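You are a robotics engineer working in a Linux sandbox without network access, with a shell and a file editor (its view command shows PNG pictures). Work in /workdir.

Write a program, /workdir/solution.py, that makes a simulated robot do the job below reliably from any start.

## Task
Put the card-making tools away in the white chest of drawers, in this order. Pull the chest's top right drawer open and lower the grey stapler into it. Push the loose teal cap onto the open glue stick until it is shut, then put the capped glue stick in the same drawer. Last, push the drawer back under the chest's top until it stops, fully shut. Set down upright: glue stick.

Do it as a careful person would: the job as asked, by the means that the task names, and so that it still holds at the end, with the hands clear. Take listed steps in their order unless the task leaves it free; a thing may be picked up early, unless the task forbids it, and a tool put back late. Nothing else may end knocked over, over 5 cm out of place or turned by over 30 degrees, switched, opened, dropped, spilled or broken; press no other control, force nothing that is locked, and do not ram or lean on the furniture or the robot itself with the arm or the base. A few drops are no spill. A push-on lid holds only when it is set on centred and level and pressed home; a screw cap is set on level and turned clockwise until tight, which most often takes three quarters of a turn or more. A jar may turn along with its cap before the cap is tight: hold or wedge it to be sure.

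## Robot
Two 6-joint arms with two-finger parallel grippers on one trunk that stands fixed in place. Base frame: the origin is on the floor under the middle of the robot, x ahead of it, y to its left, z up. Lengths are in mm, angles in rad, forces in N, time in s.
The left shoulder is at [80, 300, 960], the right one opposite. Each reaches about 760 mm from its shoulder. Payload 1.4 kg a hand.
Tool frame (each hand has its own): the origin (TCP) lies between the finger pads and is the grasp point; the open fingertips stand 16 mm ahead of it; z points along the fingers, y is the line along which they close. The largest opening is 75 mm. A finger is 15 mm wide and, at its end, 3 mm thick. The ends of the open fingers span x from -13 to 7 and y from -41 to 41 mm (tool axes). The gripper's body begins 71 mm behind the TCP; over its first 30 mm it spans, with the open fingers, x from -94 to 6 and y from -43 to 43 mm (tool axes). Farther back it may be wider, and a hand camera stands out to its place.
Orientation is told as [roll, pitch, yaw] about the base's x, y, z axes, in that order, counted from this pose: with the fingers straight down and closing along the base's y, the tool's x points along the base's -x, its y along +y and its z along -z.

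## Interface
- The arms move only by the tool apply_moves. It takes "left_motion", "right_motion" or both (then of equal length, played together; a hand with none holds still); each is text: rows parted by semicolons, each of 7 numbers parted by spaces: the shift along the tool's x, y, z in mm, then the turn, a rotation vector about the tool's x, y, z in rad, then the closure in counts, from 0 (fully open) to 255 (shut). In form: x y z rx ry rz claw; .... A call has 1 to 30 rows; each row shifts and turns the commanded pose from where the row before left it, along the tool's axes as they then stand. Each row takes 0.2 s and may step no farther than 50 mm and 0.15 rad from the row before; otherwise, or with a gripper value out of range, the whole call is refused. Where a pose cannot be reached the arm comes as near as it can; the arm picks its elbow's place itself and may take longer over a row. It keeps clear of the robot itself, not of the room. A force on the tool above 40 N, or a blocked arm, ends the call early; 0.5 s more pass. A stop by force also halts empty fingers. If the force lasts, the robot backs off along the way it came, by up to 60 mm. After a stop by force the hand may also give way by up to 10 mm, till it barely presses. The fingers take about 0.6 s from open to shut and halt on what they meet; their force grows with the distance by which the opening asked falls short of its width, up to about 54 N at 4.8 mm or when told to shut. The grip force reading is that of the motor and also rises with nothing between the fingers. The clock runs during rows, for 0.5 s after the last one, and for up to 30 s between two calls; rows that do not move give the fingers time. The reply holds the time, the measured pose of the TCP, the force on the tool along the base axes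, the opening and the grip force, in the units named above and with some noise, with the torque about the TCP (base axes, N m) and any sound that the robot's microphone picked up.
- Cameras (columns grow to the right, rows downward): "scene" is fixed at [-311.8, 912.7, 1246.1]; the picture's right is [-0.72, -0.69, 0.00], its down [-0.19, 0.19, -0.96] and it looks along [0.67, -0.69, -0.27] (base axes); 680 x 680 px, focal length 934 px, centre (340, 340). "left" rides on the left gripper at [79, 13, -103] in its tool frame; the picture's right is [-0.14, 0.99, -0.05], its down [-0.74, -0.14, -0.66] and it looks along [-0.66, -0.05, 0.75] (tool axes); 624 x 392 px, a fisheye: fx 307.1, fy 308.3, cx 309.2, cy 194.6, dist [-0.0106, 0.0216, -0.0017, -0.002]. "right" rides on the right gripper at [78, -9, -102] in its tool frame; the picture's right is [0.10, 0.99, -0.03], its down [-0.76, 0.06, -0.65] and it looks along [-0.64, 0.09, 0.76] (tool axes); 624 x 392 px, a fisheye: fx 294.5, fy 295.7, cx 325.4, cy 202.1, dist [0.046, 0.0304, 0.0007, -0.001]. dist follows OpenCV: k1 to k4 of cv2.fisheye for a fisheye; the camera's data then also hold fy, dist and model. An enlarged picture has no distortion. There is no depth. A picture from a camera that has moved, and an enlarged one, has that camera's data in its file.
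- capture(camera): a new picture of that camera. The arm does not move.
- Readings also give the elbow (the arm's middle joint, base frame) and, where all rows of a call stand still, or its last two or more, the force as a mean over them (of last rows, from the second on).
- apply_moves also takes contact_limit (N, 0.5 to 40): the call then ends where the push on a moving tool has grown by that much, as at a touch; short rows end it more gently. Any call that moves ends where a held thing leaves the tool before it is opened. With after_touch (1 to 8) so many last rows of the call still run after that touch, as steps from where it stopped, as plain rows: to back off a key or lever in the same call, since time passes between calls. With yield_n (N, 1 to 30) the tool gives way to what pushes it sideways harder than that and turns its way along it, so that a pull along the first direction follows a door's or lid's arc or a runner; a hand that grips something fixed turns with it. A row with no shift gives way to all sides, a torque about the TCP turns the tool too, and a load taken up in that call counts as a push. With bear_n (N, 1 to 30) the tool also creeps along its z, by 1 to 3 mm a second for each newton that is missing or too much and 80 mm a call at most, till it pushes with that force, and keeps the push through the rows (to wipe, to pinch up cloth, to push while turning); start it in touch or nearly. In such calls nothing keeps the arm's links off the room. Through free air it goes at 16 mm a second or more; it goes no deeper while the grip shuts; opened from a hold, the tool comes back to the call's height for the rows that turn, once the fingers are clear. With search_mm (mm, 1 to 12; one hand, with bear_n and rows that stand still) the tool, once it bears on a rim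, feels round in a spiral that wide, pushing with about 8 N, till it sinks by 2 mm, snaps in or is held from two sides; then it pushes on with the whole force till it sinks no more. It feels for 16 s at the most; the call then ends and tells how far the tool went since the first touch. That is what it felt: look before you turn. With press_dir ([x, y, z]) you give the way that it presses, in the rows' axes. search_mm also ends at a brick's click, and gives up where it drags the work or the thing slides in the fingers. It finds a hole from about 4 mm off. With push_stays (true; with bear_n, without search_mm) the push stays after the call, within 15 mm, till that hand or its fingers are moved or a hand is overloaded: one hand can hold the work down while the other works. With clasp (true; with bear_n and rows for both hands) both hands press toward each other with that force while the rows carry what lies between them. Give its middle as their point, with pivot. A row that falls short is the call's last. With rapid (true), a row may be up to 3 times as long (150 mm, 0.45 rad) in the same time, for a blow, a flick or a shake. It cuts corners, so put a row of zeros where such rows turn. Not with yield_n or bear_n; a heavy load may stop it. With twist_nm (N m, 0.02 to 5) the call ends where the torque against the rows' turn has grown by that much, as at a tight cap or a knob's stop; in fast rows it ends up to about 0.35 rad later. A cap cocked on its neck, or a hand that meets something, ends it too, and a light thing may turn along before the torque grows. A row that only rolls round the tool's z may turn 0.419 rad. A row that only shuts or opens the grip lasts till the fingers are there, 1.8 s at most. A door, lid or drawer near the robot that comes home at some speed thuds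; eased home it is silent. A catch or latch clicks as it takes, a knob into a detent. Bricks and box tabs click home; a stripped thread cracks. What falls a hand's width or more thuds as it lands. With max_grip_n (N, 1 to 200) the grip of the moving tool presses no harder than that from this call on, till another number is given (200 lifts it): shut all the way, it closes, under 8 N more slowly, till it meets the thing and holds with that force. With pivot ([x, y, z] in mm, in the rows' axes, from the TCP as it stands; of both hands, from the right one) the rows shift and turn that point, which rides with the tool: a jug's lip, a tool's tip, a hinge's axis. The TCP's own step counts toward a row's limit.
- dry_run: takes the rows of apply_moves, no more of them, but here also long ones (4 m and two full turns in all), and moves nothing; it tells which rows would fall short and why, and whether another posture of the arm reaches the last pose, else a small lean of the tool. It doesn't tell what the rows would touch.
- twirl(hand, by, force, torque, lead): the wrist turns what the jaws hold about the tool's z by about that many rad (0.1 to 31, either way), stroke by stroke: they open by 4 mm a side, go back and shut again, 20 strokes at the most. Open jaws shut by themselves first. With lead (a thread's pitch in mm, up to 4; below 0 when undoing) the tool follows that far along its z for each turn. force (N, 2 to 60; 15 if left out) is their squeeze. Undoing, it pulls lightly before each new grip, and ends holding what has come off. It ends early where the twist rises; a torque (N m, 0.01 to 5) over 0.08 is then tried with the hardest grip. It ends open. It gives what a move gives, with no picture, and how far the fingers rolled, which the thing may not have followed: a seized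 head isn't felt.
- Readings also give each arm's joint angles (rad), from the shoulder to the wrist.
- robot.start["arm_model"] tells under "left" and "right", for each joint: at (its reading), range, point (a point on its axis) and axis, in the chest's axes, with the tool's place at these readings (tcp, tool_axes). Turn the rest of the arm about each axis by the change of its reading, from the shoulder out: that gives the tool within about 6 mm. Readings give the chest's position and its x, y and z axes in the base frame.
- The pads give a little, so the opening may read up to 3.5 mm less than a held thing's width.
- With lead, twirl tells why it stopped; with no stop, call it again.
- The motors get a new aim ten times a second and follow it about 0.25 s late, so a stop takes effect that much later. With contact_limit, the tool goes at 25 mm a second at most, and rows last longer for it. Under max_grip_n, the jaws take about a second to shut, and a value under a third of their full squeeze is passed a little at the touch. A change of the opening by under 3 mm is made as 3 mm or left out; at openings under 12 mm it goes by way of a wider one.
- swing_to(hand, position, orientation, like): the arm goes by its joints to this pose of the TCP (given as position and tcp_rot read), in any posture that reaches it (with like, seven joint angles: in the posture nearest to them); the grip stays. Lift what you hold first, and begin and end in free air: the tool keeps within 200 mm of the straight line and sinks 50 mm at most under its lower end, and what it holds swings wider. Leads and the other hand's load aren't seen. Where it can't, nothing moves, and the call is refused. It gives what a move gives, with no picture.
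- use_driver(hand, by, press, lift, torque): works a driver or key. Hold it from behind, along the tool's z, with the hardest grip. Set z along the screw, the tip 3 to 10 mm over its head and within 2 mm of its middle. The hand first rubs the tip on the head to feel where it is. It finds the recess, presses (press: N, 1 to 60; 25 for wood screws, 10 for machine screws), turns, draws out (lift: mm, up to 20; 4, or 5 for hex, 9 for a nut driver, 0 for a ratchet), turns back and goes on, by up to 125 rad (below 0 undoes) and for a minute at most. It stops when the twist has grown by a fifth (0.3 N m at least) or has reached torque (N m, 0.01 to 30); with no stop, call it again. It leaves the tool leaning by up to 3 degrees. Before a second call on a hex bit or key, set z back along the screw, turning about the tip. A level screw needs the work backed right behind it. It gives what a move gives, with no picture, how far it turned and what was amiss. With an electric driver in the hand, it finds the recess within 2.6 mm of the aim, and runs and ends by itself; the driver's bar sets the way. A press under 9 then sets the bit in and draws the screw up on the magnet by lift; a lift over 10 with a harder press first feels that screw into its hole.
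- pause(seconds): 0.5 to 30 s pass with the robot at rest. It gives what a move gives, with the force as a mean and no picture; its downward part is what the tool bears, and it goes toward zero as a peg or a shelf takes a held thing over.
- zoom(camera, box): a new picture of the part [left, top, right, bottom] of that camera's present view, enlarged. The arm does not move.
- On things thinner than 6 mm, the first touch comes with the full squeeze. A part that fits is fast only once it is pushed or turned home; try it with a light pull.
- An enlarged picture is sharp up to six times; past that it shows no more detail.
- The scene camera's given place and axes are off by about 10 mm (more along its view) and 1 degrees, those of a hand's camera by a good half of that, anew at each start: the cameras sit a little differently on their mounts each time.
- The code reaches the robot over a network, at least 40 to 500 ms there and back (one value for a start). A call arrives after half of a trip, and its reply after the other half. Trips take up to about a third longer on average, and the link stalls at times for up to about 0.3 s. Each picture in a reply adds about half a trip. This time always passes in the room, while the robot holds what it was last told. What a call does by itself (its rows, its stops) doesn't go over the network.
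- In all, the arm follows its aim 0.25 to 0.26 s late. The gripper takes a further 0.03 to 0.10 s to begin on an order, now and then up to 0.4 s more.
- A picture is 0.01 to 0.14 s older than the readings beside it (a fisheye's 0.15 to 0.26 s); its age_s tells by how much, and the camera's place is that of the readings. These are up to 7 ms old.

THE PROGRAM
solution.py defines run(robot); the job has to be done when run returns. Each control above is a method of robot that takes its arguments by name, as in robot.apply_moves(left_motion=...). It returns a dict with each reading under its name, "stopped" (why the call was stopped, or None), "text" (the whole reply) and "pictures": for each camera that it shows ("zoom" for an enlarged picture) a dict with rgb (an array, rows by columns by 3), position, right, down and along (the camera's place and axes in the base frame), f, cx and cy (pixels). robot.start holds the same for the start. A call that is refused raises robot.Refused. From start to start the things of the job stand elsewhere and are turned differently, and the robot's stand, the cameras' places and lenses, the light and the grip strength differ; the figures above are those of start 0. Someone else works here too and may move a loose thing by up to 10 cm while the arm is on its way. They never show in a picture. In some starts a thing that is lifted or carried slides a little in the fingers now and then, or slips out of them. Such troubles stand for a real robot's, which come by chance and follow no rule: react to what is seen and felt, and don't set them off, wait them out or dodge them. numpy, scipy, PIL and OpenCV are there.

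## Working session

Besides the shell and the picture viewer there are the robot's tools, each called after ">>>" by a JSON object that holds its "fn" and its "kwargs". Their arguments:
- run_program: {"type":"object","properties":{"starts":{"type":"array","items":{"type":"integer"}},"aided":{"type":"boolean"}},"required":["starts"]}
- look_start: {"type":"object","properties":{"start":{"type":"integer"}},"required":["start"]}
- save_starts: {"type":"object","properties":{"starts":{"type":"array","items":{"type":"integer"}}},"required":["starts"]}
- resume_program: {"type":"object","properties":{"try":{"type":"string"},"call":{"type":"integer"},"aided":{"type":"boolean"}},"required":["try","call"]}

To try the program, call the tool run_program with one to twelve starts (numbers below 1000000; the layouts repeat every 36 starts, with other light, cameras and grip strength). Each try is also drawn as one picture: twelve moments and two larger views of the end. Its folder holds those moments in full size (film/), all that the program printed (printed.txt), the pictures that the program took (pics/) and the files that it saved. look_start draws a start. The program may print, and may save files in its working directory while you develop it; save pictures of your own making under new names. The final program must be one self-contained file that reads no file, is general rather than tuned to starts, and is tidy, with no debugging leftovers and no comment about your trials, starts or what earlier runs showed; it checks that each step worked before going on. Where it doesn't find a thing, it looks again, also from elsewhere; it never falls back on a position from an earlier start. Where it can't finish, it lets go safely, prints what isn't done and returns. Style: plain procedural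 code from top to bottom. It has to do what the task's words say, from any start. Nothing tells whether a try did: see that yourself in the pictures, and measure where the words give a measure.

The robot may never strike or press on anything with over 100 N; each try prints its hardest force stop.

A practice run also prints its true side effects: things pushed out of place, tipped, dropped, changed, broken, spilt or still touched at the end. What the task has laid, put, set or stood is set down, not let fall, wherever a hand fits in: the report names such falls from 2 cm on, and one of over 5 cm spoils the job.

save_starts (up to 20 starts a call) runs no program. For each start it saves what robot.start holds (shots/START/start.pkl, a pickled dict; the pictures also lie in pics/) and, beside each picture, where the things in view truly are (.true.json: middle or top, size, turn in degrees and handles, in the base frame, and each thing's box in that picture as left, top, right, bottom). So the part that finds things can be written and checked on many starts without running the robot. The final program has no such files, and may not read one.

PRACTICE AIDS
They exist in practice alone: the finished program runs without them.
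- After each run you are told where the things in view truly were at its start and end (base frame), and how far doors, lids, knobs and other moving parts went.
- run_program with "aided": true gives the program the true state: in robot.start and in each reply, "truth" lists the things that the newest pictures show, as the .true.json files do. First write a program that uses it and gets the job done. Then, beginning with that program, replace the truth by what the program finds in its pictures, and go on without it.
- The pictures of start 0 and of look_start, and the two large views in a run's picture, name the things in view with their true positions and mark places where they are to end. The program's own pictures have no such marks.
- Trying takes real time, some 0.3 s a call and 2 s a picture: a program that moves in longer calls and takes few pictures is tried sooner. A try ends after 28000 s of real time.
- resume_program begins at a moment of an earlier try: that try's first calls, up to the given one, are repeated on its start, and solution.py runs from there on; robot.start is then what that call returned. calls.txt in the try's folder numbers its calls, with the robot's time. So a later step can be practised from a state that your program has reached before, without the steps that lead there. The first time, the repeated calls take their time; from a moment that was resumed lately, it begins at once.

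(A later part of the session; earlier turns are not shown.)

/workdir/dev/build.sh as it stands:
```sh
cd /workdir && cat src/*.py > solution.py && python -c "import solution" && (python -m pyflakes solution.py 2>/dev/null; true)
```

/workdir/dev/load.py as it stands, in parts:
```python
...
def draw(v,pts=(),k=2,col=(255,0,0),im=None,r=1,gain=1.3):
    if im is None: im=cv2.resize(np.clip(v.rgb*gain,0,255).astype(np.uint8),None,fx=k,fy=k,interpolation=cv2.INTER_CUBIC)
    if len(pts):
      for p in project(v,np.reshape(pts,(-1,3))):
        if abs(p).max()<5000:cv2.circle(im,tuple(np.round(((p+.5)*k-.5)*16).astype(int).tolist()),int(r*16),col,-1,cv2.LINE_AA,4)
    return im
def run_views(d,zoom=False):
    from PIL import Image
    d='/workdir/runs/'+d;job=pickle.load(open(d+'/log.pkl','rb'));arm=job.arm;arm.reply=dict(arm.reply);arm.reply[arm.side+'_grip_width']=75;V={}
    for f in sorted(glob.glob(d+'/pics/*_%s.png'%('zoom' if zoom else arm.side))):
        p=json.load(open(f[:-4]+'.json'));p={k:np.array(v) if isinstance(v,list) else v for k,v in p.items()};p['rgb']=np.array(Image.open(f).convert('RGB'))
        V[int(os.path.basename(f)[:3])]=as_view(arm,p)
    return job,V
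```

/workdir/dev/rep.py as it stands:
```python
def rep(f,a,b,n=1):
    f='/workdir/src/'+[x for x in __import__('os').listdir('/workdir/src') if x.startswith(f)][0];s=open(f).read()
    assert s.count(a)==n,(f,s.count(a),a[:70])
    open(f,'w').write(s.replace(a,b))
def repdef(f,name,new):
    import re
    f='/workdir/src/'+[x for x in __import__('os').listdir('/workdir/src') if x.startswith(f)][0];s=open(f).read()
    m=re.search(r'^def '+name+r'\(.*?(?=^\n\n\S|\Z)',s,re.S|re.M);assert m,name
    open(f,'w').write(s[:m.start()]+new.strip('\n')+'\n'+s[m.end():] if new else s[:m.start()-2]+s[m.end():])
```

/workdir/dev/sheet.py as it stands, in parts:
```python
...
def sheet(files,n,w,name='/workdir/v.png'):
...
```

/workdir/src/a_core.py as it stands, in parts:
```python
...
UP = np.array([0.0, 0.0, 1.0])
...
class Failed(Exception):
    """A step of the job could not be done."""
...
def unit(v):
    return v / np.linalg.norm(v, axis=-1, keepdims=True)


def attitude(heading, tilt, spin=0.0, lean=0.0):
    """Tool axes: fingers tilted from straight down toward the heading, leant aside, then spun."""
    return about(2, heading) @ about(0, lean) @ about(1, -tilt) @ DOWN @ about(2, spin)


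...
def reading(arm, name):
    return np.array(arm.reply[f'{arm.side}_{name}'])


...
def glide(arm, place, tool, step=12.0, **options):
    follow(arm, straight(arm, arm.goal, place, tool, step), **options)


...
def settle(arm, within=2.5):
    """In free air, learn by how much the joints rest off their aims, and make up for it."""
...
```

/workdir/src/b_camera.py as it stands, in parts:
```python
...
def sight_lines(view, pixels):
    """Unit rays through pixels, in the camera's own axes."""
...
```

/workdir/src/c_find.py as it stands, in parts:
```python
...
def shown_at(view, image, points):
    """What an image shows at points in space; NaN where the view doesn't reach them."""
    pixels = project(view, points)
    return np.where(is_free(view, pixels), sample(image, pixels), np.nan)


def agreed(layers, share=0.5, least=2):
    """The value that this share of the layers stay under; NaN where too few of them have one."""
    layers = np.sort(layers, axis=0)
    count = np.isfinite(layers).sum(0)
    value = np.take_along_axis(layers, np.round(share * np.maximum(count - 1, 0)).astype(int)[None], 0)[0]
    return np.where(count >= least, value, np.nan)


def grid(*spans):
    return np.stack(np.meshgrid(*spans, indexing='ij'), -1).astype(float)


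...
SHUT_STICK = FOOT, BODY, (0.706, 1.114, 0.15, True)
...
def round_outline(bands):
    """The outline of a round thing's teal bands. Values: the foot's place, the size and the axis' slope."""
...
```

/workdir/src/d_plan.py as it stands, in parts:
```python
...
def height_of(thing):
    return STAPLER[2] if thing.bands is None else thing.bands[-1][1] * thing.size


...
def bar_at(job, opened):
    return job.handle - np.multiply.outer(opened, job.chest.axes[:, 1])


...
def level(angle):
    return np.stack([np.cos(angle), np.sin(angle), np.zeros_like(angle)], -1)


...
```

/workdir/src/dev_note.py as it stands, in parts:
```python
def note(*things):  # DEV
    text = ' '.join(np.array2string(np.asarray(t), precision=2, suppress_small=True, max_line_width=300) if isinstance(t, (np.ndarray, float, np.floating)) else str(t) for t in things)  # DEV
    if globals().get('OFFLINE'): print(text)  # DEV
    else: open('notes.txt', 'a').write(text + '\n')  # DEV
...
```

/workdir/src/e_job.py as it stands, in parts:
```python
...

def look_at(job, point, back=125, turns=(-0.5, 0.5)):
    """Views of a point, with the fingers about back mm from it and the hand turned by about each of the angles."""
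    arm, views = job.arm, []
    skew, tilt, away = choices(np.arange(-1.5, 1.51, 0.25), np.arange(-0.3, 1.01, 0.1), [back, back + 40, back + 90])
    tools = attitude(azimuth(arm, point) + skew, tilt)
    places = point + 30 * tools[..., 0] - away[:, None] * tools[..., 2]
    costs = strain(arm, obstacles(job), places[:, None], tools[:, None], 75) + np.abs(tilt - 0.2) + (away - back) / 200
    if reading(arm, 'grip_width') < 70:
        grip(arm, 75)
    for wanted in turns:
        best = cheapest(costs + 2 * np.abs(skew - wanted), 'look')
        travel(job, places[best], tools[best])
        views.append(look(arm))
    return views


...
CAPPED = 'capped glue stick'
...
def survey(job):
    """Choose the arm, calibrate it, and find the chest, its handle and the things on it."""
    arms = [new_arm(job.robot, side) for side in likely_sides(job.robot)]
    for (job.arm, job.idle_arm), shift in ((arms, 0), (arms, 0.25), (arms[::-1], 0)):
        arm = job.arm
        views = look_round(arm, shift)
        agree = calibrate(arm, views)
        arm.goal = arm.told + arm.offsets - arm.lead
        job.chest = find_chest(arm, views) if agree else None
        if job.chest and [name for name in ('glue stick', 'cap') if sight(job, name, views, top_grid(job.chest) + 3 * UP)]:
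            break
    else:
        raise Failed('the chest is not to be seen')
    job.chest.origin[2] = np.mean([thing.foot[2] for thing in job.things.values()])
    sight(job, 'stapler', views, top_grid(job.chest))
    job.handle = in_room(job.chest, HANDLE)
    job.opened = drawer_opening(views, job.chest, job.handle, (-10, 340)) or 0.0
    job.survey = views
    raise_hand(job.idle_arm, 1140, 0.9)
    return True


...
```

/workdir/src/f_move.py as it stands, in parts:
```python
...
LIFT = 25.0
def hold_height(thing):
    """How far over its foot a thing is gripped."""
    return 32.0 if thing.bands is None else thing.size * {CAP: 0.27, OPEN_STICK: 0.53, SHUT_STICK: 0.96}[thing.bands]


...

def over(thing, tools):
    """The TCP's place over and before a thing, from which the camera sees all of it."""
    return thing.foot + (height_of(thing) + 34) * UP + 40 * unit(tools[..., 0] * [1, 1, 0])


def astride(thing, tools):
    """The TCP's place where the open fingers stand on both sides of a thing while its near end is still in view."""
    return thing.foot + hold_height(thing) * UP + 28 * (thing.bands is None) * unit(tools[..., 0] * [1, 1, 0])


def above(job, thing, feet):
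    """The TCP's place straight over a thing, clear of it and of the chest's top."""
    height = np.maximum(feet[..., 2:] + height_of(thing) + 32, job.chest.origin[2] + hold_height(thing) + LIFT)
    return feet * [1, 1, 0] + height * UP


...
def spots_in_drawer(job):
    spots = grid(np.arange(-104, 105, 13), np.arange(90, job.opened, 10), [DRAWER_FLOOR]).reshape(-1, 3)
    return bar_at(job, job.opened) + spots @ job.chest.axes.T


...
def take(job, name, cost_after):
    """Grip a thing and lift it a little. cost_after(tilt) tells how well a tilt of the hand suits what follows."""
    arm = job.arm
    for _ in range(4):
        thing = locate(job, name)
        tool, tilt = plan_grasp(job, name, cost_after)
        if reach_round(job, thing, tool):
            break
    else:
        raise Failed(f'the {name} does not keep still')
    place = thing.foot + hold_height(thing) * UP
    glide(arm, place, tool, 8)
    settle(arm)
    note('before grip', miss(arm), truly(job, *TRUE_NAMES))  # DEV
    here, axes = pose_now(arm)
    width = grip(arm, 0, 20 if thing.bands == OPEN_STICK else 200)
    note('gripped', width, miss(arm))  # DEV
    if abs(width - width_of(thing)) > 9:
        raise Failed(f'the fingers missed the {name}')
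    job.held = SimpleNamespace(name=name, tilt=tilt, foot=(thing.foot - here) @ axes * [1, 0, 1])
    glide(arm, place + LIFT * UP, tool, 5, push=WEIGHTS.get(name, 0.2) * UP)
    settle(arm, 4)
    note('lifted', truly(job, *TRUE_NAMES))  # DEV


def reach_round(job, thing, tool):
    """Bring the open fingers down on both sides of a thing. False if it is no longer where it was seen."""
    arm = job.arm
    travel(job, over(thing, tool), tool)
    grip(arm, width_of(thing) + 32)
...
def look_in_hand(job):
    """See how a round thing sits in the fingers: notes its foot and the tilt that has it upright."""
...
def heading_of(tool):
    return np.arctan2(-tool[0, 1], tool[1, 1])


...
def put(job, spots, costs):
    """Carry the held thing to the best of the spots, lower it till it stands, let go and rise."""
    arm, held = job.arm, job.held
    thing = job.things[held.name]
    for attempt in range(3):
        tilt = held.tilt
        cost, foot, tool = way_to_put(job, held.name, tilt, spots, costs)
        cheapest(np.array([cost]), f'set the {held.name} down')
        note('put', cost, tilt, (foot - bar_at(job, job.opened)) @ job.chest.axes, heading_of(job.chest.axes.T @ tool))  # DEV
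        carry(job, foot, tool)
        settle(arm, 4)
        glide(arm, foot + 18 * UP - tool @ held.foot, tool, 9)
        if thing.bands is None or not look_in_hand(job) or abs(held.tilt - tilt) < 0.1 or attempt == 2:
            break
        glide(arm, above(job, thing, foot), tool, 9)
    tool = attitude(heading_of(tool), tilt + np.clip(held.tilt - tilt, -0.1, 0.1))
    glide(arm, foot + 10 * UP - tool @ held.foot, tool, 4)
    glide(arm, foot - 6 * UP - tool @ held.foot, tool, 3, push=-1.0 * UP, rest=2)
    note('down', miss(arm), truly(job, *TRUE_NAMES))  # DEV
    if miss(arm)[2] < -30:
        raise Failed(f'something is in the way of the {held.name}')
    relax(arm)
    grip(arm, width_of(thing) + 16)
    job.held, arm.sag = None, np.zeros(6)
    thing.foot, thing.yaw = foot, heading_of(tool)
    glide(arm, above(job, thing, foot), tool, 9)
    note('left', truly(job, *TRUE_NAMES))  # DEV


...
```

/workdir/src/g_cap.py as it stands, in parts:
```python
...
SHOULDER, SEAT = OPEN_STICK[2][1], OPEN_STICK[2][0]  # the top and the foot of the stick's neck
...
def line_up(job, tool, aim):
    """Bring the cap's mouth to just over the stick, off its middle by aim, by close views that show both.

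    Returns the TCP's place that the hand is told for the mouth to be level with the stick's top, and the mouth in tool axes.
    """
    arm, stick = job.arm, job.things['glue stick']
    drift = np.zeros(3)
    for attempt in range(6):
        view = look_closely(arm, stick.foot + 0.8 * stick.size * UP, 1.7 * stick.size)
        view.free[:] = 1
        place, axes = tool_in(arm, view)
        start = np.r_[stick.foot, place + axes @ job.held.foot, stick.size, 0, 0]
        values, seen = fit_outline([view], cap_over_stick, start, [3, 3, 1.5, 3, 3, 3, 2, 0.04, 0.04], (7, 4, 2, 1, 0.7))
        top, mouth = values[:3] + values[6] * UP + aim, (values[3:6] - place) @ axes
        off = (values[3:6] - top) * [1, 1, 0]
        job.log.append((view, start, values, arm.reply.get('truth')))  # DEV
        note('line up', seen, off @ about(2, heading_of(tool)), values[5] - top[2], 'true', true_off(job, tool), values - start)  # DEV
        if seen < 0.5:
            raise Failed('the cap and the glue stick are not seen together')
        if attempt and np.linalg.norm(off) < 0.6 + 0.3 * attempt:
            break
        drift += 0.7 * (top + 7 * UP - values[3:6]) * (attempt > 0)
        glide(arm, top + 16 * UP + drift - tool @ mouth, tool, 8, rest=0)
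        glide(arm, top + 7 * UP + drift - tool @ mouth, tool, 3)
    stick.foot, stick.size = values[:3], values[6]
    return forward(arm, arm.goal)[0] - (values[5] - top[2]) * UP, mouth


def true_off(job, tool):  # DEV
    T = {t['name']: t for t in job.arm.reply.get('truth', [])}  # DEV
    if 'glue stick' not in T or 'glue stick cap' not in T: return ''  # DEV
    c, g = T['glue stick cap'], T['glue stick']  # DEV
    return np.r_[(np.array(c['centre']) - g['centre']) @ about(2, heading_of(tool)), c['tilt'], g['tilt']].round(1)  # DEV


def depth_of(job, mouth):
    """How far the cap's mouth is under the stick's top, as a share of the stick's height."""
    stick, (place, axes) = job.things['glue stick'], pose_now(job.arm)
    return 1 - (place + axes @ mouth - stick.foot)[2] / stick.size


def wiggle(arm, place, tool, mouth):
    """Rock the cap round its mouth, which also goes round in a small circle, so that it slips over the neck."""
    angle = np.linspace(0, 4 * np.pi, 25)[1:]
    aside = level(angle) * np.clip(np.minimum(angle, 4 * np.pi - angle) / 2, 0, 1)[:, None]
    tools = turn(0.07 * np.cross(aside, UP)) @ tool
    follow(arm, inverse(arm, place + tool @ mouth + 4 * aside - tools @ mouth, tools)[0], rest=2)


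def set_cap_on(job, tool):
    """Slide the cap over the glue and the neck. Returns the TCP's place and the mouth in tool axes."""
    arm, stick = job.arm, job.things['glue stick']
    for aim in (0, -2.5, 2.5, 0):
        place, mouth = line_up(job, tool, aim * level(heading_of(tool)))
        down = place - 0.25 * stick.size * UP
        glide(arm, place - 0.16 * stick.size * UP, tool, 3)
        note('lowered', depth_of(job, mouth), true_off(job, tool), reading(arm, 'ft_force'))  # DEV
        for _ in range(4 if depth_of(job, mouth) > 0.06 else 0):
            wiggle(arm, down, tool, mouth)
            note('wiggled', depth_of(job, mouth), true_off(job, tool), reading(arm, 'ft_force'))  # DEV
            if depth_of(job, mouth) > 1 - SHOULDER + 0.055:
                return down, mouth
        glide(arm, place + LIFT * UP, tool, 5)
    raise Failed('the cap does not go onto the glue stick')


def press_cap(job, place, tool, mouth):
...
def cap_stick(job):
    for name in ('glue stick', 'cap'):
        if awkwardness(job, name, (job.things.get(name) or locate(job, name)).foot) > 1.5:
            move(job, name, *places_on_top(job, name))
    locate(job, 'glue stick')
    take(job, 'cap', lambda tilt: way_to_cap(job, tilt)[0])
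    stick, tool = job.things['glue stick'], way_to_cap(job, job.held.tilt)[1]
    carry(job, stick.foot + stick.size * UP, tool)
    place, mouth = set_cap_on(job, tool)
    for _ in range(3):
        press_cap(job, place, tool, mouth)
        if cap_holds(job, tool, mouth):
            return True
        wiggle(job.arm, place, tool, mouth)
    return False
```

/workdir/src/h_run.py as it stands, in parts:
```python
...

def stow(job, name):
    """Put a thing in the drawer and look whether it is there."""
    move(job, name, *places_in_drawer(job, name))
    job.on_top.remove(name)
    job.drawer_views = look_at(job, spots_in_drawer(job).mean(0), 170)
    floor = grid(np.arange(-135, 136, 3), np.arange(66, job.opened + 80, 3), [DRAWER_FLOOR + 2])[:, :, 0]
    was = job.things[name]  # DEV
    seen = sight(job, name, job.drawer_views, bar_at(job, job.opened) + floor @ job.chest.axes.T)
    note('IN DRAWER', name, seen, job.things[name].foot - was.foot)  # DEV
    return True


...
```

```bash
cd /workdir; for s in 42 39 53; do echo == $s; grep -E '^(STEP|MISHAP|in place|astride|gripped|put|down|in hand|pull|line up|lowered|wiggled|pressed|press stopped|IN DRAWER|bar|move)' runs/016_start$s/notes.txt | sed -E 's/ +/ /g; s/(line up.*true \[[^]]*\]).*/\1/' | cut -c1-150; done; sed -n '/STEP put the st/,$p' runs/016_start41/notes.txt | head -24 | cut -c1-120
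```

```text
== 42
STEP find the chest
bar 0.5 0.35 0.
STEP open the drawer
pull 0.29 [35. -2. 2.] -0. 0.6 0.6 170.
bar 165.5 0.09 0.
bar 129.5 -0.01 -0.01
bar 207. 0.09 -0.
STEP put the stapler in
move stapler 0.1 0.23 0.37
in place [-0.08 0.54 -0.01]
astride [ 0.61 -1.42 -0.79]
in place [ 0.23 -1.71 0.03]
gripped 34.1 [-0.27 -0.34 -1. ]
put 0.14 0.1 [ 0. 150. -50.] 0.3
down [ 0.21 -0.78 -10.75] [116, -700, 710, 0] [538, -552, 894, 0]
IN DRAWER stapler False [0. 0. 0.]
STEP cap the glue stick
move glue stick 0.4 0.04 0.56
in place [ 0.16 0.08 -0.21]
astride [-0.14 -0.14 -2.91]
in place [0.81 0.34 0.34]
gripped 24.5 [-0.21 -0.19 1.19]
put 0.52 0.4 [-319. 273. 107.] 1.72
in hand 0.74 [ 0.37 0.13 -3.06] 0.06 [116, -701, 711, 0] [425, -563, 913, 0] [528, -479, 866, 0]
down [-0.82 0.28 -5.46] [116, -701, 711, 0] [426, -565, 894, 2] [528, -479, 866, 0]
move cap 0.3 0.01 0.02
in place [0.23 1.39 0.31]
astride [ 0.11 -0.14 -2.34]
in place [-0.31 0.28 0.88]
gripped 24.8 [-1.71 0.65 -4.71]
line up 0.87 [-1.96 -1.13 0. ] 20.23 true [-1.6 -1.2 79. 1. 0. ]
line up 0.87 [-1.81 -0.6 0. ] 3.23 true [-1.6 -1.2 62. 1. 0. ]
line up 0.9 [-0.17 0.22 0. ] 7.98 true [ 0. 0. 67. 1. 0.]
lowered 0.18 [ 0. 0. 44. 1. 0.] [ 4.2 -4. 1.4]
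wiggled 0.21 [-0.6 0.8 42. 0. 0. ] [-5.2 3.8 -2.3]
pressed 0.28 [ 0. 0. 35. 0. 0.]
in hand 0.89 [ 1.15 -0.19 -0.63] 0.02 [116, -701, 711, 0] [430, -562, 894, 0] [430, -562, 930, 0]
in hand 0.86 [ 0.31 -0.27 -0.54] 0.02 [116, -701, 711, 0] [430, -562, 905, 0] [430, -562, 941, 0]
pull [ 0.31 -0.27 -0.54]
STEP put the glue stick in
put 0.01 0.33 [-104. 170. -50.] -0.05
in hand 0.26 [ 2.94 0.35 -0.89] 0.04 [116, -701, 711, 0] [203, -641, 750, 0] [203, -641, 786, 0]
down [ 0.62 -2.82 -10.18] [116, -701, 711, 0] [203, -642, 737, 0] [203, -641, 773, 0]
IN DRAWER capped glue stick False [0. 0. 0.]
STEP shut the drawer
bar -0.5 0.18 0.
== 39
STEP find the chest
bar 0. 0.27 -0.
STEP open the drawer
pull 0. [ 0. -2. 2.] -0. 1.1 1.1 240.
bar 227. 0. 0.
bar 227. 0.06 0.
MISHAP open_drawer the drawer's handle is not to be seen [475, 603, 864, 0] [408, 632, 891, 0]
bar -10. 0. 0.
bar 227. 0.02 -0.
MISHAP open_drawer the drawer's handle is not to be seen [475, 603, 864, 0] [408, 632, 891, 0]
bar -10. 0. 0.
bar 227. 0.08 -0.
STEP put the stapler in
move stapler 0.4 1.87 2.49
in place [-0.6 -0.45 -0.01]
astride [ 1.39 1.32 -1.04]
in place [-0.04 -0.03 -0. ]
gripped 35.3 [ 1.23 -0.55 -1.25]
put 0.62 0.4 [ 39. 180. -50.] 0.38
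down [ 4.63 1.41 -9.09] [573, 285, 714, 10] [408, 632, 891, 0]
IN DRAWER stapler True [ -7.9 -10.15 1.94]
STEP cap the glue stick
move cap 0.4 0.07 0.11
in place [-0.46 1.44 0.22]
astride [ 1.06 -1.49 -3.78]
in place [-1.08 -1.57 0.96]
gripped 22.8 [ 1.79 -0.15 1.69]
line up 0.83 [2.09 1.46 0. ] 31.01 true [ 1.3 2.9 87. 1. 0. ]
line up 0.81 [-1.62 1.6 0. ] 7.23 true [-0.8 2.1 62. 1. 0. ]
line up 0.84 [0.56 0.82 0. ] 9.98 true [ 1.4 1.5 65. 1. 0. ]
lowered -0. [ 1.4 1.5 56. 3. 0. ] [3. 3.9 6.4]
line up 0.81 [0.94 0.24 0. ] 24.94 true [-2.1 0.6 81. 1. 0. ]
line up 0.76 [-2.02 0.48 0. ] 5.83 true [-4.3 1.2 61. 1. 0. ]
line up 0.8 [0.82 0.72 0. ] 10.85 true [-1.5 1.4 67. 1. 0. ]
lowered 0.13 [-1.5 1.4 46. 1. 1. ] [1.6 0.4 0.5]
wiggled 0.28 [-0.1 1.4 34. 1. 1. ] [-2.2 -1.4 -1.4]
pressed 0.25 [ 0. 0. 33. 0. 0.]
in hand 0.62 [ 1.08 1.14 -1.14] 0.01 [572, 282, 711, 0] [412, 637, 903, 1] [412, 637, 936, 1]
in hand 0.72 [ 0.29 0.21 -0.41] 0.02 [572, 282, 711, 0] [412, 637, 915, 1] [412, 637, 948, 1]
pull [ 0.29 0.21 -0.41]
STEP put the glue stick in
put 0.36 0.42 [-91. 140. -50.] 0.
in hand 0.24 [ 4.12 -0.11 -2.51] 0.06 [572, 282, 711, 0] [453, 344, 758, 1] [453, 344, 791, 1]
down [ 4.23 -0.76 -4.54] [572, 282, 711, 0] [451, 344, 734, 1] [450, 344, 767, 1]
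IN DRAWER capped glue stick False [0. 0. 0.]
STEP shut the drawer
bar -3.5 0.16 0.
== 53
STEP find the chest
bar 0. 0.37 0.
STEP open the drawer
pull 0.33 [35. -2. 2.] -0.1 0.6 0.6 130.
bar 127. 0.23 0.
bar 207. 0.12 0.
STEP put the stapler in
move stapler 0.3 0.01 0.58
in place [ 0.03 -0.06 0. ]
astride [-0.42 -0.62 1.36]
in place [ 0.35 -0.59 0.02]
gripped 34.2 [-0.97 -0.63 -0.67]
put 0.57 0.3 [ 39. 150. -50.] 0.24
down [ 1.12 3.35 -11.19] [167, -690, 711, 0] [565, -558, 894, 0]
IN DRAWER stapler False [0. 0. 0.]
STEP cap the glue stick
move glue stick 0.6 0.16 0.97
in place [1.74 0.85 0.32]
astride [-3.12 0.57 -7.56]
in place [-0.7 0.22 0.4 ]
gripped 24.1 [-0.42 -0.32 -2.45]
put 0.81 0.6 [-259. 273. 107.] 1.76
in hand 0.77 [6.15 0.21 3.04] 0.03 [166, -691, 712, 0] [459, -560, 903, 1] [614, -429, 866, 0]
down [-0.44 0.93 -6.76] [166, -691, 712, 0] [462, -562, 895, 3] [614, -429, 866, 0]
move cap 0.5 0.09 0.22
in place [0.38 1.29 0.1 ]
astride [-0.03 1.66 -1.76]
in place [-0.78 0.39 1.15]
gripped 24.6 [ 1.08 1.45 -1.21]
line up 0.83 [ 2.61 -3.98 0. ] 18.81 true [ 4.2 -4.4 77. 0. 0. ]
line up 0.83 [ 1.14 -3.41 0. ] 0.45 true [ 0.6 -4.4 61. 1. 1. ]
line up 0.91 [-2.17 1.29 0. ] 9.99 true [ 0. 0. 68. 1. 0.]
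line up 0.85 [0.3 0.99 0. ] 8.15 true [ 2.2 0.3 67. 1. 0. ]
lowered -0.05 [ 8. 0.6 62. 4. 9. ] [ 4. -2.4 5.2]
line up 0.9 [3.86 1.13 0. ] 25.2 true [ 2.2 0.3 84. 1. 0. ]
line up 0.81 [-1.22 0.51 0. ] 1.11 true [-1.4 0.3 59. 1. 0. ]
line up 0.86 [ 0.43 -1.01 0. ] 7.34 true [-0.3 -1.4 66. 1. 0. ]
lowered 0.1 [ 0.6 -0.8 49. 1. 0. ] [ 4.1 -2.6 2.6]
wiggled 0.17 [-1.1 1.7 43. 1. 1. ] [-4.4 3.4 -1.5]
wiggled 0.17 [-0.6 0.8 44. 1. 0. ] [-4. 2.3 -0.6]
wiggled 0.18 [-0.6 0.8 42. 1. 3. ] [-4.4 3.3 -1. ]
pressed 0.26 [-0.8 -0.6 35. 1. 1. ]
in hand 0.68 [ 1.13 -0.51 -0.77] 0.02 [166, -691, 712, 0] [461, -562, 895, 1] [461, -563, 930, 1]
in hand 0.68 [ 0.17 0.07 -0.66] 0.02 [166, -691, 712, 0] [461, -562, 904, 1] [461, -562, 939, 1]
pull [ 0.17 0.07 -0.66]
STEP put the glue stick in
put 0.89 0.52 [-104. 170. -50.] 3.
in hand 0.67 [0.04 0.07 0.14] 0.01 [166, -691, 712, 0] [283, -600, 751, 1] [282, -601, 786, 1]
down [ 0.84 0.2 -9.87] [166, -691, 712, 0] [283, -600, 738, 1] [282, -600, 773, 1]
IN DRAWER capped glue stick True [ 1.58 -0.46 1.99]
STEP shut the drawer
bar 0. 0.25 0.
STEP put the stapler in
stapler 0.86 [ 544.48 -659.59  838.9     2.51]
fit [ 544.8  -658.55  838.82    2.48] 0.96
round 4 0.38 [ 646.22 -523.34  836.67   82.93    0.      0.  ] 0.92
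round 1 0.4 [ 620.01 -567.74  836.08   79.62    0.     -0.  ] 1.
move stapler 0.6 0.25 1.51
fit [ 544.8  -658.55  838.82    2.48] 0.
in place None
stapler 0.87 [ 544.48 -659.59  838.9     2.51]
fit [ 544.88 -658.29  838.89    2.48] 0.96
round 4 0.38 [ 646.   -523.24  836.48   82.92    0.      0.  ] 0.93
round 1 0.4 [ 619.89 -567.66  835.71   79.92    0.      0.  ] 1.
move stapler 0.6 0.25 1.5
fit [ 544.88 -658.29  838.89    2.48] 0.
in place None
stapler 0.88 [ 546.83 -657.72  838.9     2.51]
fit [ 545.24 -658.16  839.09    2.48] 0.97
round 4 0.38 [ 645.76 -523.25  837.23   82.59    0.      0.  ] 0.93
round 1 0.4 [ 619.91 -567.61  836.16   79.82    0.      0.  ] 1.
move stapler 0.6 0.27 1.52
fit [ 545.24 -658.16  839.09    2.48] 0.
in place None
stapler 0.87 [ 544.48 -659.59  838.9     2.51]
fit [ 545.02 -658.26  839.01    2.48] 0.97
```

```bash
cd /workdir/dev && cat > t27.py <<'E'
from load import *
ims=[]
for n in (42,39,53):
    job=pickle.load(open(f'/workdir/runs/016_start{n}/log.pkl','rb'))
    for v in job.drawer_views: ims.append(draw(v,[job.things['stapler'].foot,job.things[CAPPED].foot],k=1,r=2)[:300,100:520])
    v,s,val,T=job.log[-1];im=draw(v,np.vstack([c[1] for c in round_outline(SHUT_STICK)(val,v)]),k=1);print(im.shape);ims.append(cv2.copyMakeBorder(cv2.resize(im,(300,300)),0,0,60,60,0))
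sheet(ims,3,560)
E
python t27.py
```

```text
(624, 624, 3)
(624, 624, 3)
(624, 624, 3)
```

View /workdir/v.png

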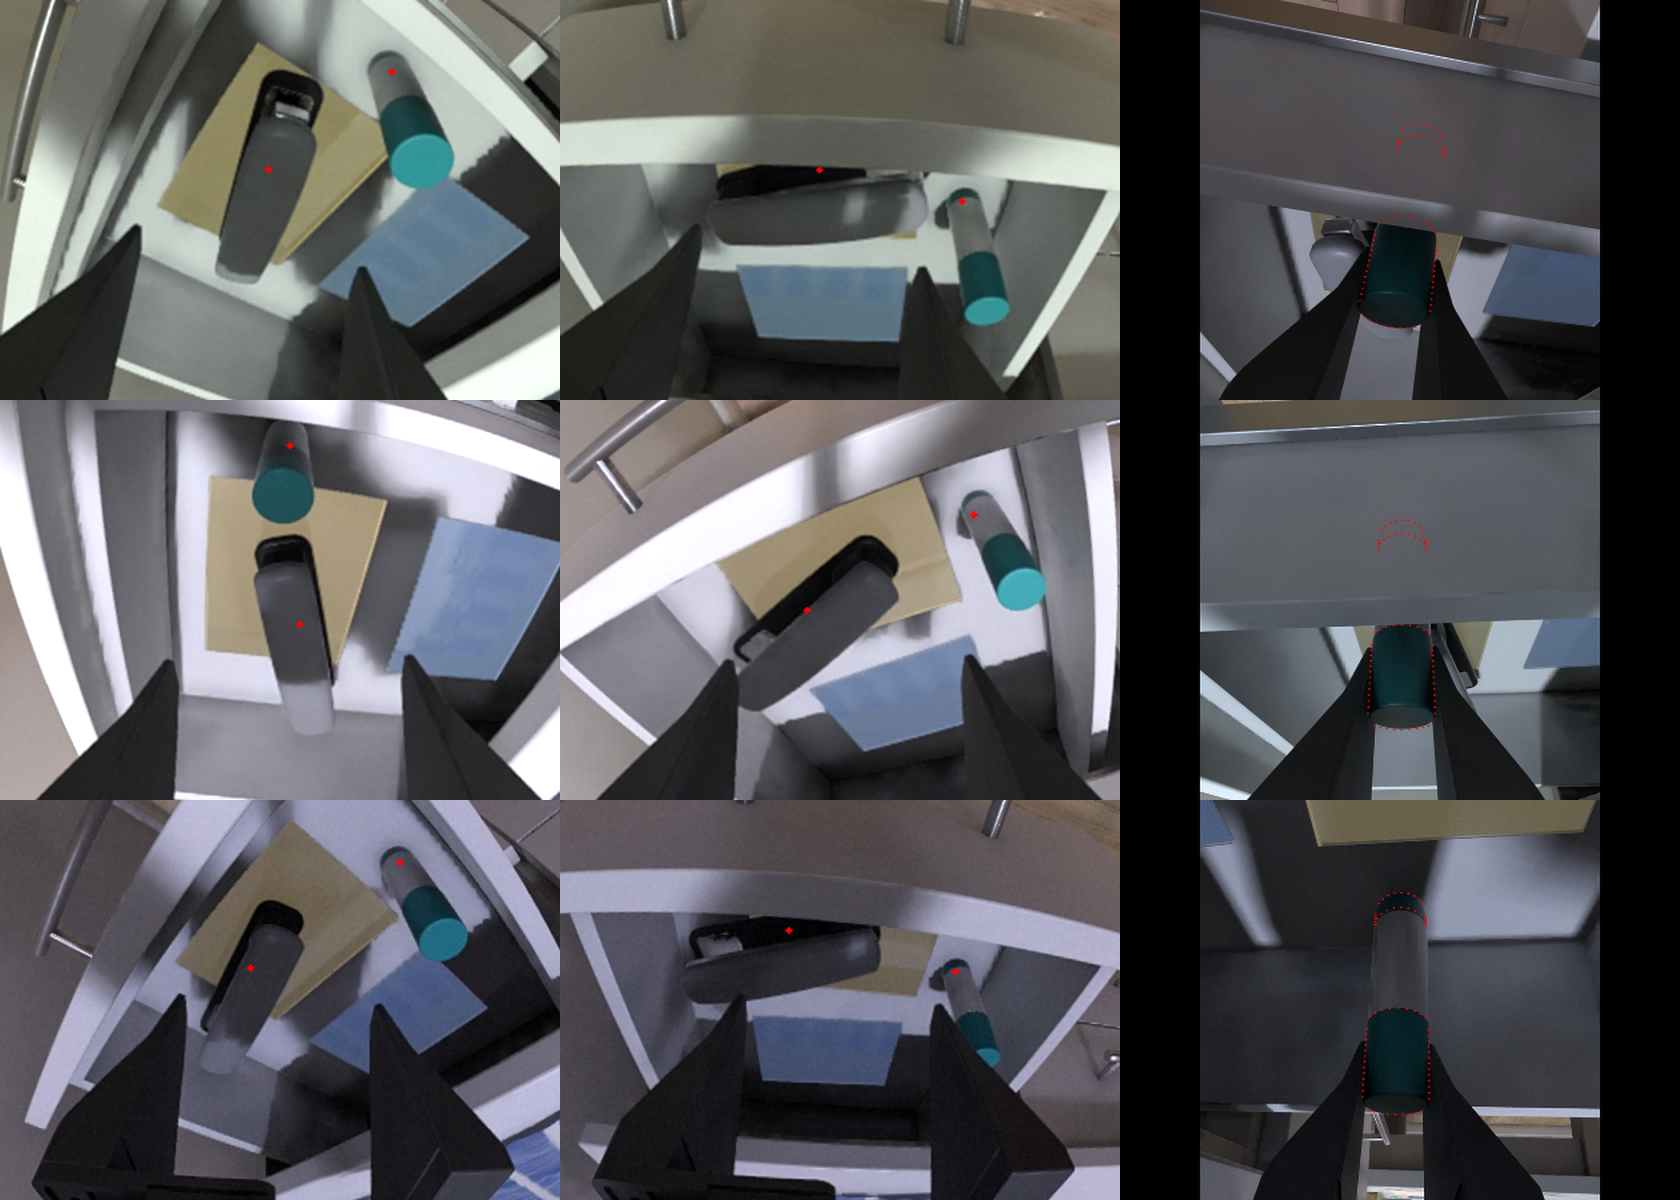

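```bash
cd /workdir/dev && cat > t28.py <<'E'
from load import *
ims=[]
for n,op,sl in ((42,206,slice(14,18)),(39,228,slice(12,16))):
    job,V=run_views(f'016_start{n}');ks=sorted(V)[1:][sl]
    for k in ks:
        v=V[k];b=bar_at(job,op);P=np.array([[0,0,0],[-80,0,0],[80,0,0]]+[[x,y,84] for x in(-150,0,150) for y in (35,55)])
        ims.append(draw(v,b+P@job.chest.axes.T,k=1,r=1.5,gain=1.1)[:300,80:540])
sheet(ims,4,440)
E
python t28.py
```

```text
(no output)
```

View /workdir/v.png

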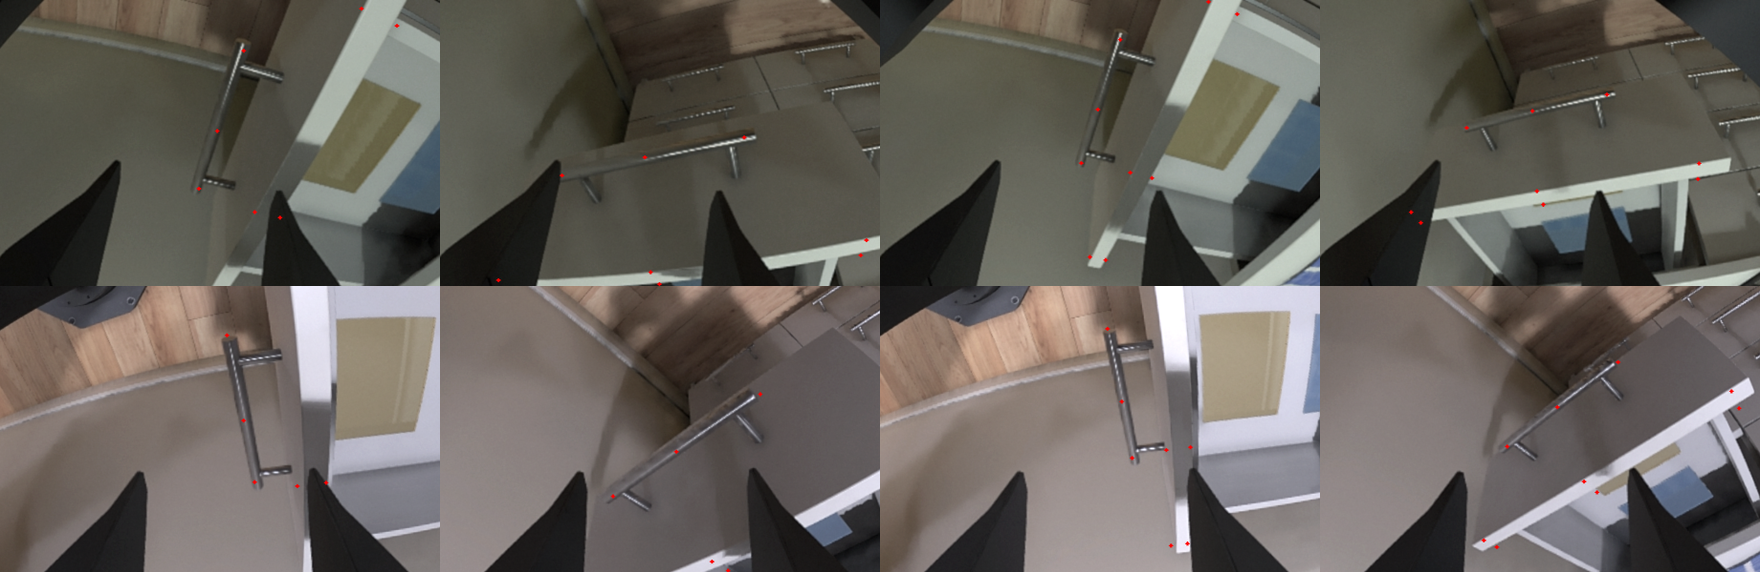

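```bash
cd /workdir/dev && cat > t29.py <<'E'
from load import *
def cues(views,chest,handle):
    pulls=np.arange(-10,340,.5)
    bar = handle + grid(np.arange(-75, 76, 5), -pulls, [0])[:, :, 0] @ chest.axes.T
    R=[];S=[]
    for view in views:
        across = unit(np.cross(chest.axes[:, 0], bar - view.place))
        L=lambda p:np.log(shown_at(view, view.light, p) + 0.07)
        l,r=L(bar-5*across),L(bar+5*across);m=np.max([L(bar+k*across) for k in(-1.5,0,1.5)],0)
        R.append(agreed(m-np.maximum(l,r),.65,least=8))
        a,b,c,d=(L(bar+chest.axes@[0,y,84]) for y in (30,40,50,60))
        S.append(agreed(np.clip(b-a,-.1,.15)+np.clip(c-d,-.1,.1),.5,least=8))
    return pulls,np.nan_to_num(np.nanmean(np.minimum(R,.25),0)),np.nan_to_num(agreed(S,.3,1))
import warnings;warnings.simplefilter('ignore')
for d in ['013_start50','013_start58','015_start55','016_start42','016_start39','016_start53','016_start41']:
    try:job,V=run_views(d)
    except Exception as e:print(d,e);continue
    ks=sorted(V)[1:];bars=[l for l in open(f'/workdir/runs/{d}/notes.txt') if l.startswith('bar')]
    shut=float(bars[-1].split()[1])<5;sets=[ks[:12]]+[ks[12+2*i:14+2*i] for i in range(len(bars)-1-shut)]+[ks[-2:]]*shut
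    for s,b in zip(sets,bars):
        p,R,S=cues([V[k] for k in s],job.chest,job.handle);o=''
        for X in (R,S,R+S/2):o+=' | %5.1f %.2f %.2f'%(p[X.argmax()],X.max(),X[abs(p-p[X.argmax()])>12].max())
        print(d[4:],b.strip()[4:].ljust(18),o)
E
python t29.py
```

```text
013_start50 [Errno 2] No such file or directory: '/workdir/runs/013_start50/log.pkl'
013_start58 'tuple' object has no attribute 'arm'
start55 0. 0.25 0.          |  -1.0 0.25 0.02 |  -7.5 0.15 0.15 |  -1.0 0.32 0.05
start55 231.5 0.22 -0.      | 230.0 0.25 0.04 | 230.5 0.25 0.16 | 230.5 0.38 0.08
start55 -3.5 0.13 0.        |  -4.5 0.25 0.01 | 111.5 0.04 0.03 |  -4.5 0.23 0.02
start42 0.5 0.35 0.         |   0.0 0.25 0.08 |  -7.0 0.15 0.11 |   0.5 0.29 0.09
start42 165.5 0.09 0.       | 164.0 0.25 0.13 |  -1.0 0.17 0.16 | 164.0 0.26 0.21
start42 129.5 -0.01 -0.01   | 206.5 0.21 0.12 |  -1.5 0.16 0.15 | 206.5 0.23 0.19
start42 207. 0.09 -0.       | 206.0 0.24 0.03 |   6.0 0.15 0.04 | 207.5 0.22 0.05
start42 -0.5 0.18 0.        |  -2.0 0.25 0.12 |   4.0 0.12 0.05 |   1.5 0.27 0.13
start39 0. 0.27 -0.         |   0.0 0.25 0.04 |  -8.5 0.15 0.08 |  -1.5 0.28 0.07
start39 227. 0. 0.          | 226.5 0.23 0.10 | 244.5 0.08 0.03 | 226.5 0.13 0.10
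start39 227. 0.06 0.        | 226.0 0.23 0.13 |  12.0 0.16 0.07 | 228.0 0.15 0.13
start39 -10. 0. 0.          | 226.5 0.24 0.07 | 245.0 0.08 0.06 | 226.5 0.14 0.09
start39 227. 0.02 -0.       | 226.0 0.24 0.13 |  11.5 0.16 0.07 | 226.0 0.14 0.12
start39 -10. 0. 0.          | 226.5 0.25 0.06 | 245.0 0.07 0.04 | 226.5 0.15 0.06
start39 227. 0.08 -0.       | 227.0 0.25 0.13 |  12.0 0.16 0.06 | 228.0 0.17 0.13
start39 -3.5 0.16 0.        |  -5.5 0.25 0.12 |  34.5 0.08 0.07 |  -5.5 0.26 0.12
start53 0. 0.37 0.          |  -1.0 0.25 0.08 |  -8.0 0.15 0.11 |   1.0 0.26 0.08
start53 127. 0.23 0.        | 125.0 0.25 0.03 | 100.0 0.12 0.09 | 129.5 0.24 0.06
start53 207. 0.12 0.        | 206.0 0.25 0.13 | 151.5 0.25 0.16 | 206.5 0.23 0.15
start53 0. 0.25 0.          |  -2.5 0.25 0.13 |   2.0 0.13 0.09 |   2.0 0.32 0.10
start41 -1. 0.33 0.         |  -2.0 0.25 0.07 |  68.5 0.12 0.07 |  -1.0 0.28 0.05
start41 199. 0.13 0.        | 197.0 0.25 0.09 |  45.0 0.17 0.15 | 200.0 0.28 0.16
start41 209. 0.13 0.        | 207.0 0.25 0.12 |  50.5 0.16 0.15 | 210.5 0.28 0.16
```

```bash
cd /workdir/dev && grep -E '^(lifted|carry|left)' ../runs/016_start39/notes.txt | head -3; python - <<'E'
from rep import *
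repdef('c_','drawer_opening','''
def drawer_opening(views, chest, handle):
    """How far the drawer's bar, a shining ridge with dark edges, stands out from its shut place, or None."""
    pulls = np.arange(-10, 340, 0.5)
    bar = handle + grid(np.arange(-75, 76, 5), -pulls, [0])[:, :, 0] @ chest.axes.T
    ridges = []
    for view in views:
        across = unit(np.cross(chest.axes[:, 0], bar - view.place))
        light = np.log(shown_at(view, view.light, bar + np.multiply.outer([-5, 5, -1.5, 0, 1.5], across)) + 0.07)
        ridges.append(np.tanh(5 * agreed(light[2:].max(0) - light[:2].max(0), 0.65, least=8)))
    ridge = np.nansum(ridges, 0) / np.maximum(np.isfinite(ridges).sum(0), 2)
    ridge = ndimage.uniform_filter1d(ridge, 3)
    note('bar', pulls[ridge.argmax()], ridge.max(), ridge[np.abs(pulls - pulls[ridge.argmax()]) > 12].max())  # DEV
    return pulls[ridge.argmax()] if ridge.max() > 0.58 else None
''')
rep('e_',", job.handle, (-10, 340))",", job.handle)",2)
repdef('f_','over','')
rep('f_','''def above(job, thing, feet):''','''def over(thing, tools):
    """The TCP's place from which the fingers, still clear of a thing, go straight ahead to stand astride it."""
    return astride(thing, tools) - (height_of(thing) - hold_height(thing) + 38) * tools[..., 2]


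def above(job, thing, feet):''')
rep('f_','''        settle(arm, 4)
        glide(arm, foot + 18 * UP - tool @ held.foot, tool, 9)
        if thing.bands is None or not look_in_hand(job) or abs(held.tilt - tilt) < 0.1 or attempt == 2:
            break
        glide(arm, above(job, thing, foot), tool, 9)
    tool = attitude(heading_of(tool), tilt + np.clip(held.tilt - tilt, -0.1, 0.1))
    glide(arm, foot + 10 * UP - tool @ held.foot, tool, 4)
''','''        settle(arm, 4)
        if thing.bands is None or not look_in_hand(job) or abs(held.tilt - tilt) < 0.1:
            break
    glide(arm, foot + 14 * UP - tool @ held.foot, tool, 9)
''')
rep('f_',"    for attempt in range(3):\n        tilt = held.tilt","    for _ in range(3):\n        tilt = held.tilt")
rep('g_','''        if attempt and np.linalg.norm(off) < 0.6 + 0.3 * attempt:
            break
        drift += 0.7 * (top + 7 * UP - values[3:6]) * (attempt > 0)
''','''        if attempt and np.linalg.norm(off) < 0.4 + 0.25 * attempt or attempt == 7:
            break
        drift += 0.65 * (top + 7 * UP - values[3:6]) * (attempt > 0)
''')
rep('g_',"    drift = np.zeros(3)\n    for attempt in range(6):","    drift = 3 * UP\n    for attempt in range(8):")
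repdef('g_','set_cap_on','''
def set_cap_on(job, tool):
    """Slide the cap over the glue and the neck. Returns the TCP's place and the mouth in tool axes."""
    arm, stick = job.arm, job.things['glue stick']
    for aim in (0, -2, 2, -1, 1):
        place, mouth = line_up(job, tool, aim * level(heading_of(tool)))
        down = place - 0.26 * stick.size * UP
        glide(arm, place - 0.1 * stick.size * UP, tool, 2.5)
        note('lowered', depth_of(job, mouth), true_off(job, tool), reading(arm, 'ft_force'))  # DEV
        for _ in range(4 if depth_of(job, mouth) > 0.04 else 0):
            wiggle(arm, down, tool, mouth)
            note('wiggled', depth_of(job, mouth), true_off(job, tool), reading(arm, 'ft_force'))  # DEV
            if depth_of(job, mouth) > 1 - SHOULDER + 0.055:
                return down, mouth
        glide(arm, place + LIFT * UP, tool, 3)
    raise Failed('the cap does not go onto the glue stick')
''')
rep('h_','''def stow(job, name):''','''def look_in_drawer(job, turns):
    """Views of the open drawer, cut down to what shows through its open top."""
    views = look_at(job, spots_in_drawer(job).mean(0), 170, turns, -0.1)
    for view in views:
        eye = (view.place - bar_at(job, job.opened)) @ job.chest.axes
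        rays = sight_lines(view, grid(*map(range, view.free.shape))[..., ::-1]) @ view.axes.T @ job.chest.axes
        low, high = (eye + rays * (height - eye[2]) / rays[..., 2:] for height in (57, 88))
        view.free &= (np.abs(low[..., 0]) < 130) & (high[..., 1] > 58) & (high[..., 1] < job.opened + 26)
    return views


def stow(job, name):''')
rep('h_',"look_at(job, spots_in_drawer(job).mean(0), 170)\n","look_in_drawer(job, (-0.5, 0.5))\n    job.log.append((name, job.drawer_views, job.things[name]))  # DEV\n")
rep('e_',"def look_at(job, point, back=125, turns=(-0.5, 0.5)):","def look_at(job, point, back=125, turns=(-0.5, 0.5), best_tilt=0.2):")
rep('e_',"np.abs(tilt - 0.2) + (away","np.abs(tilt - best_tilt) + (away")
E
sh build.sh
```

```text
lifted [477, 602, 886, 1] [408, 632, 891, 0] [304, 703, 865, 0]
carry 0. 0. 0. 0. 0.5
left [572, 282, 711, 0] [408, 632, 891, 0]
```

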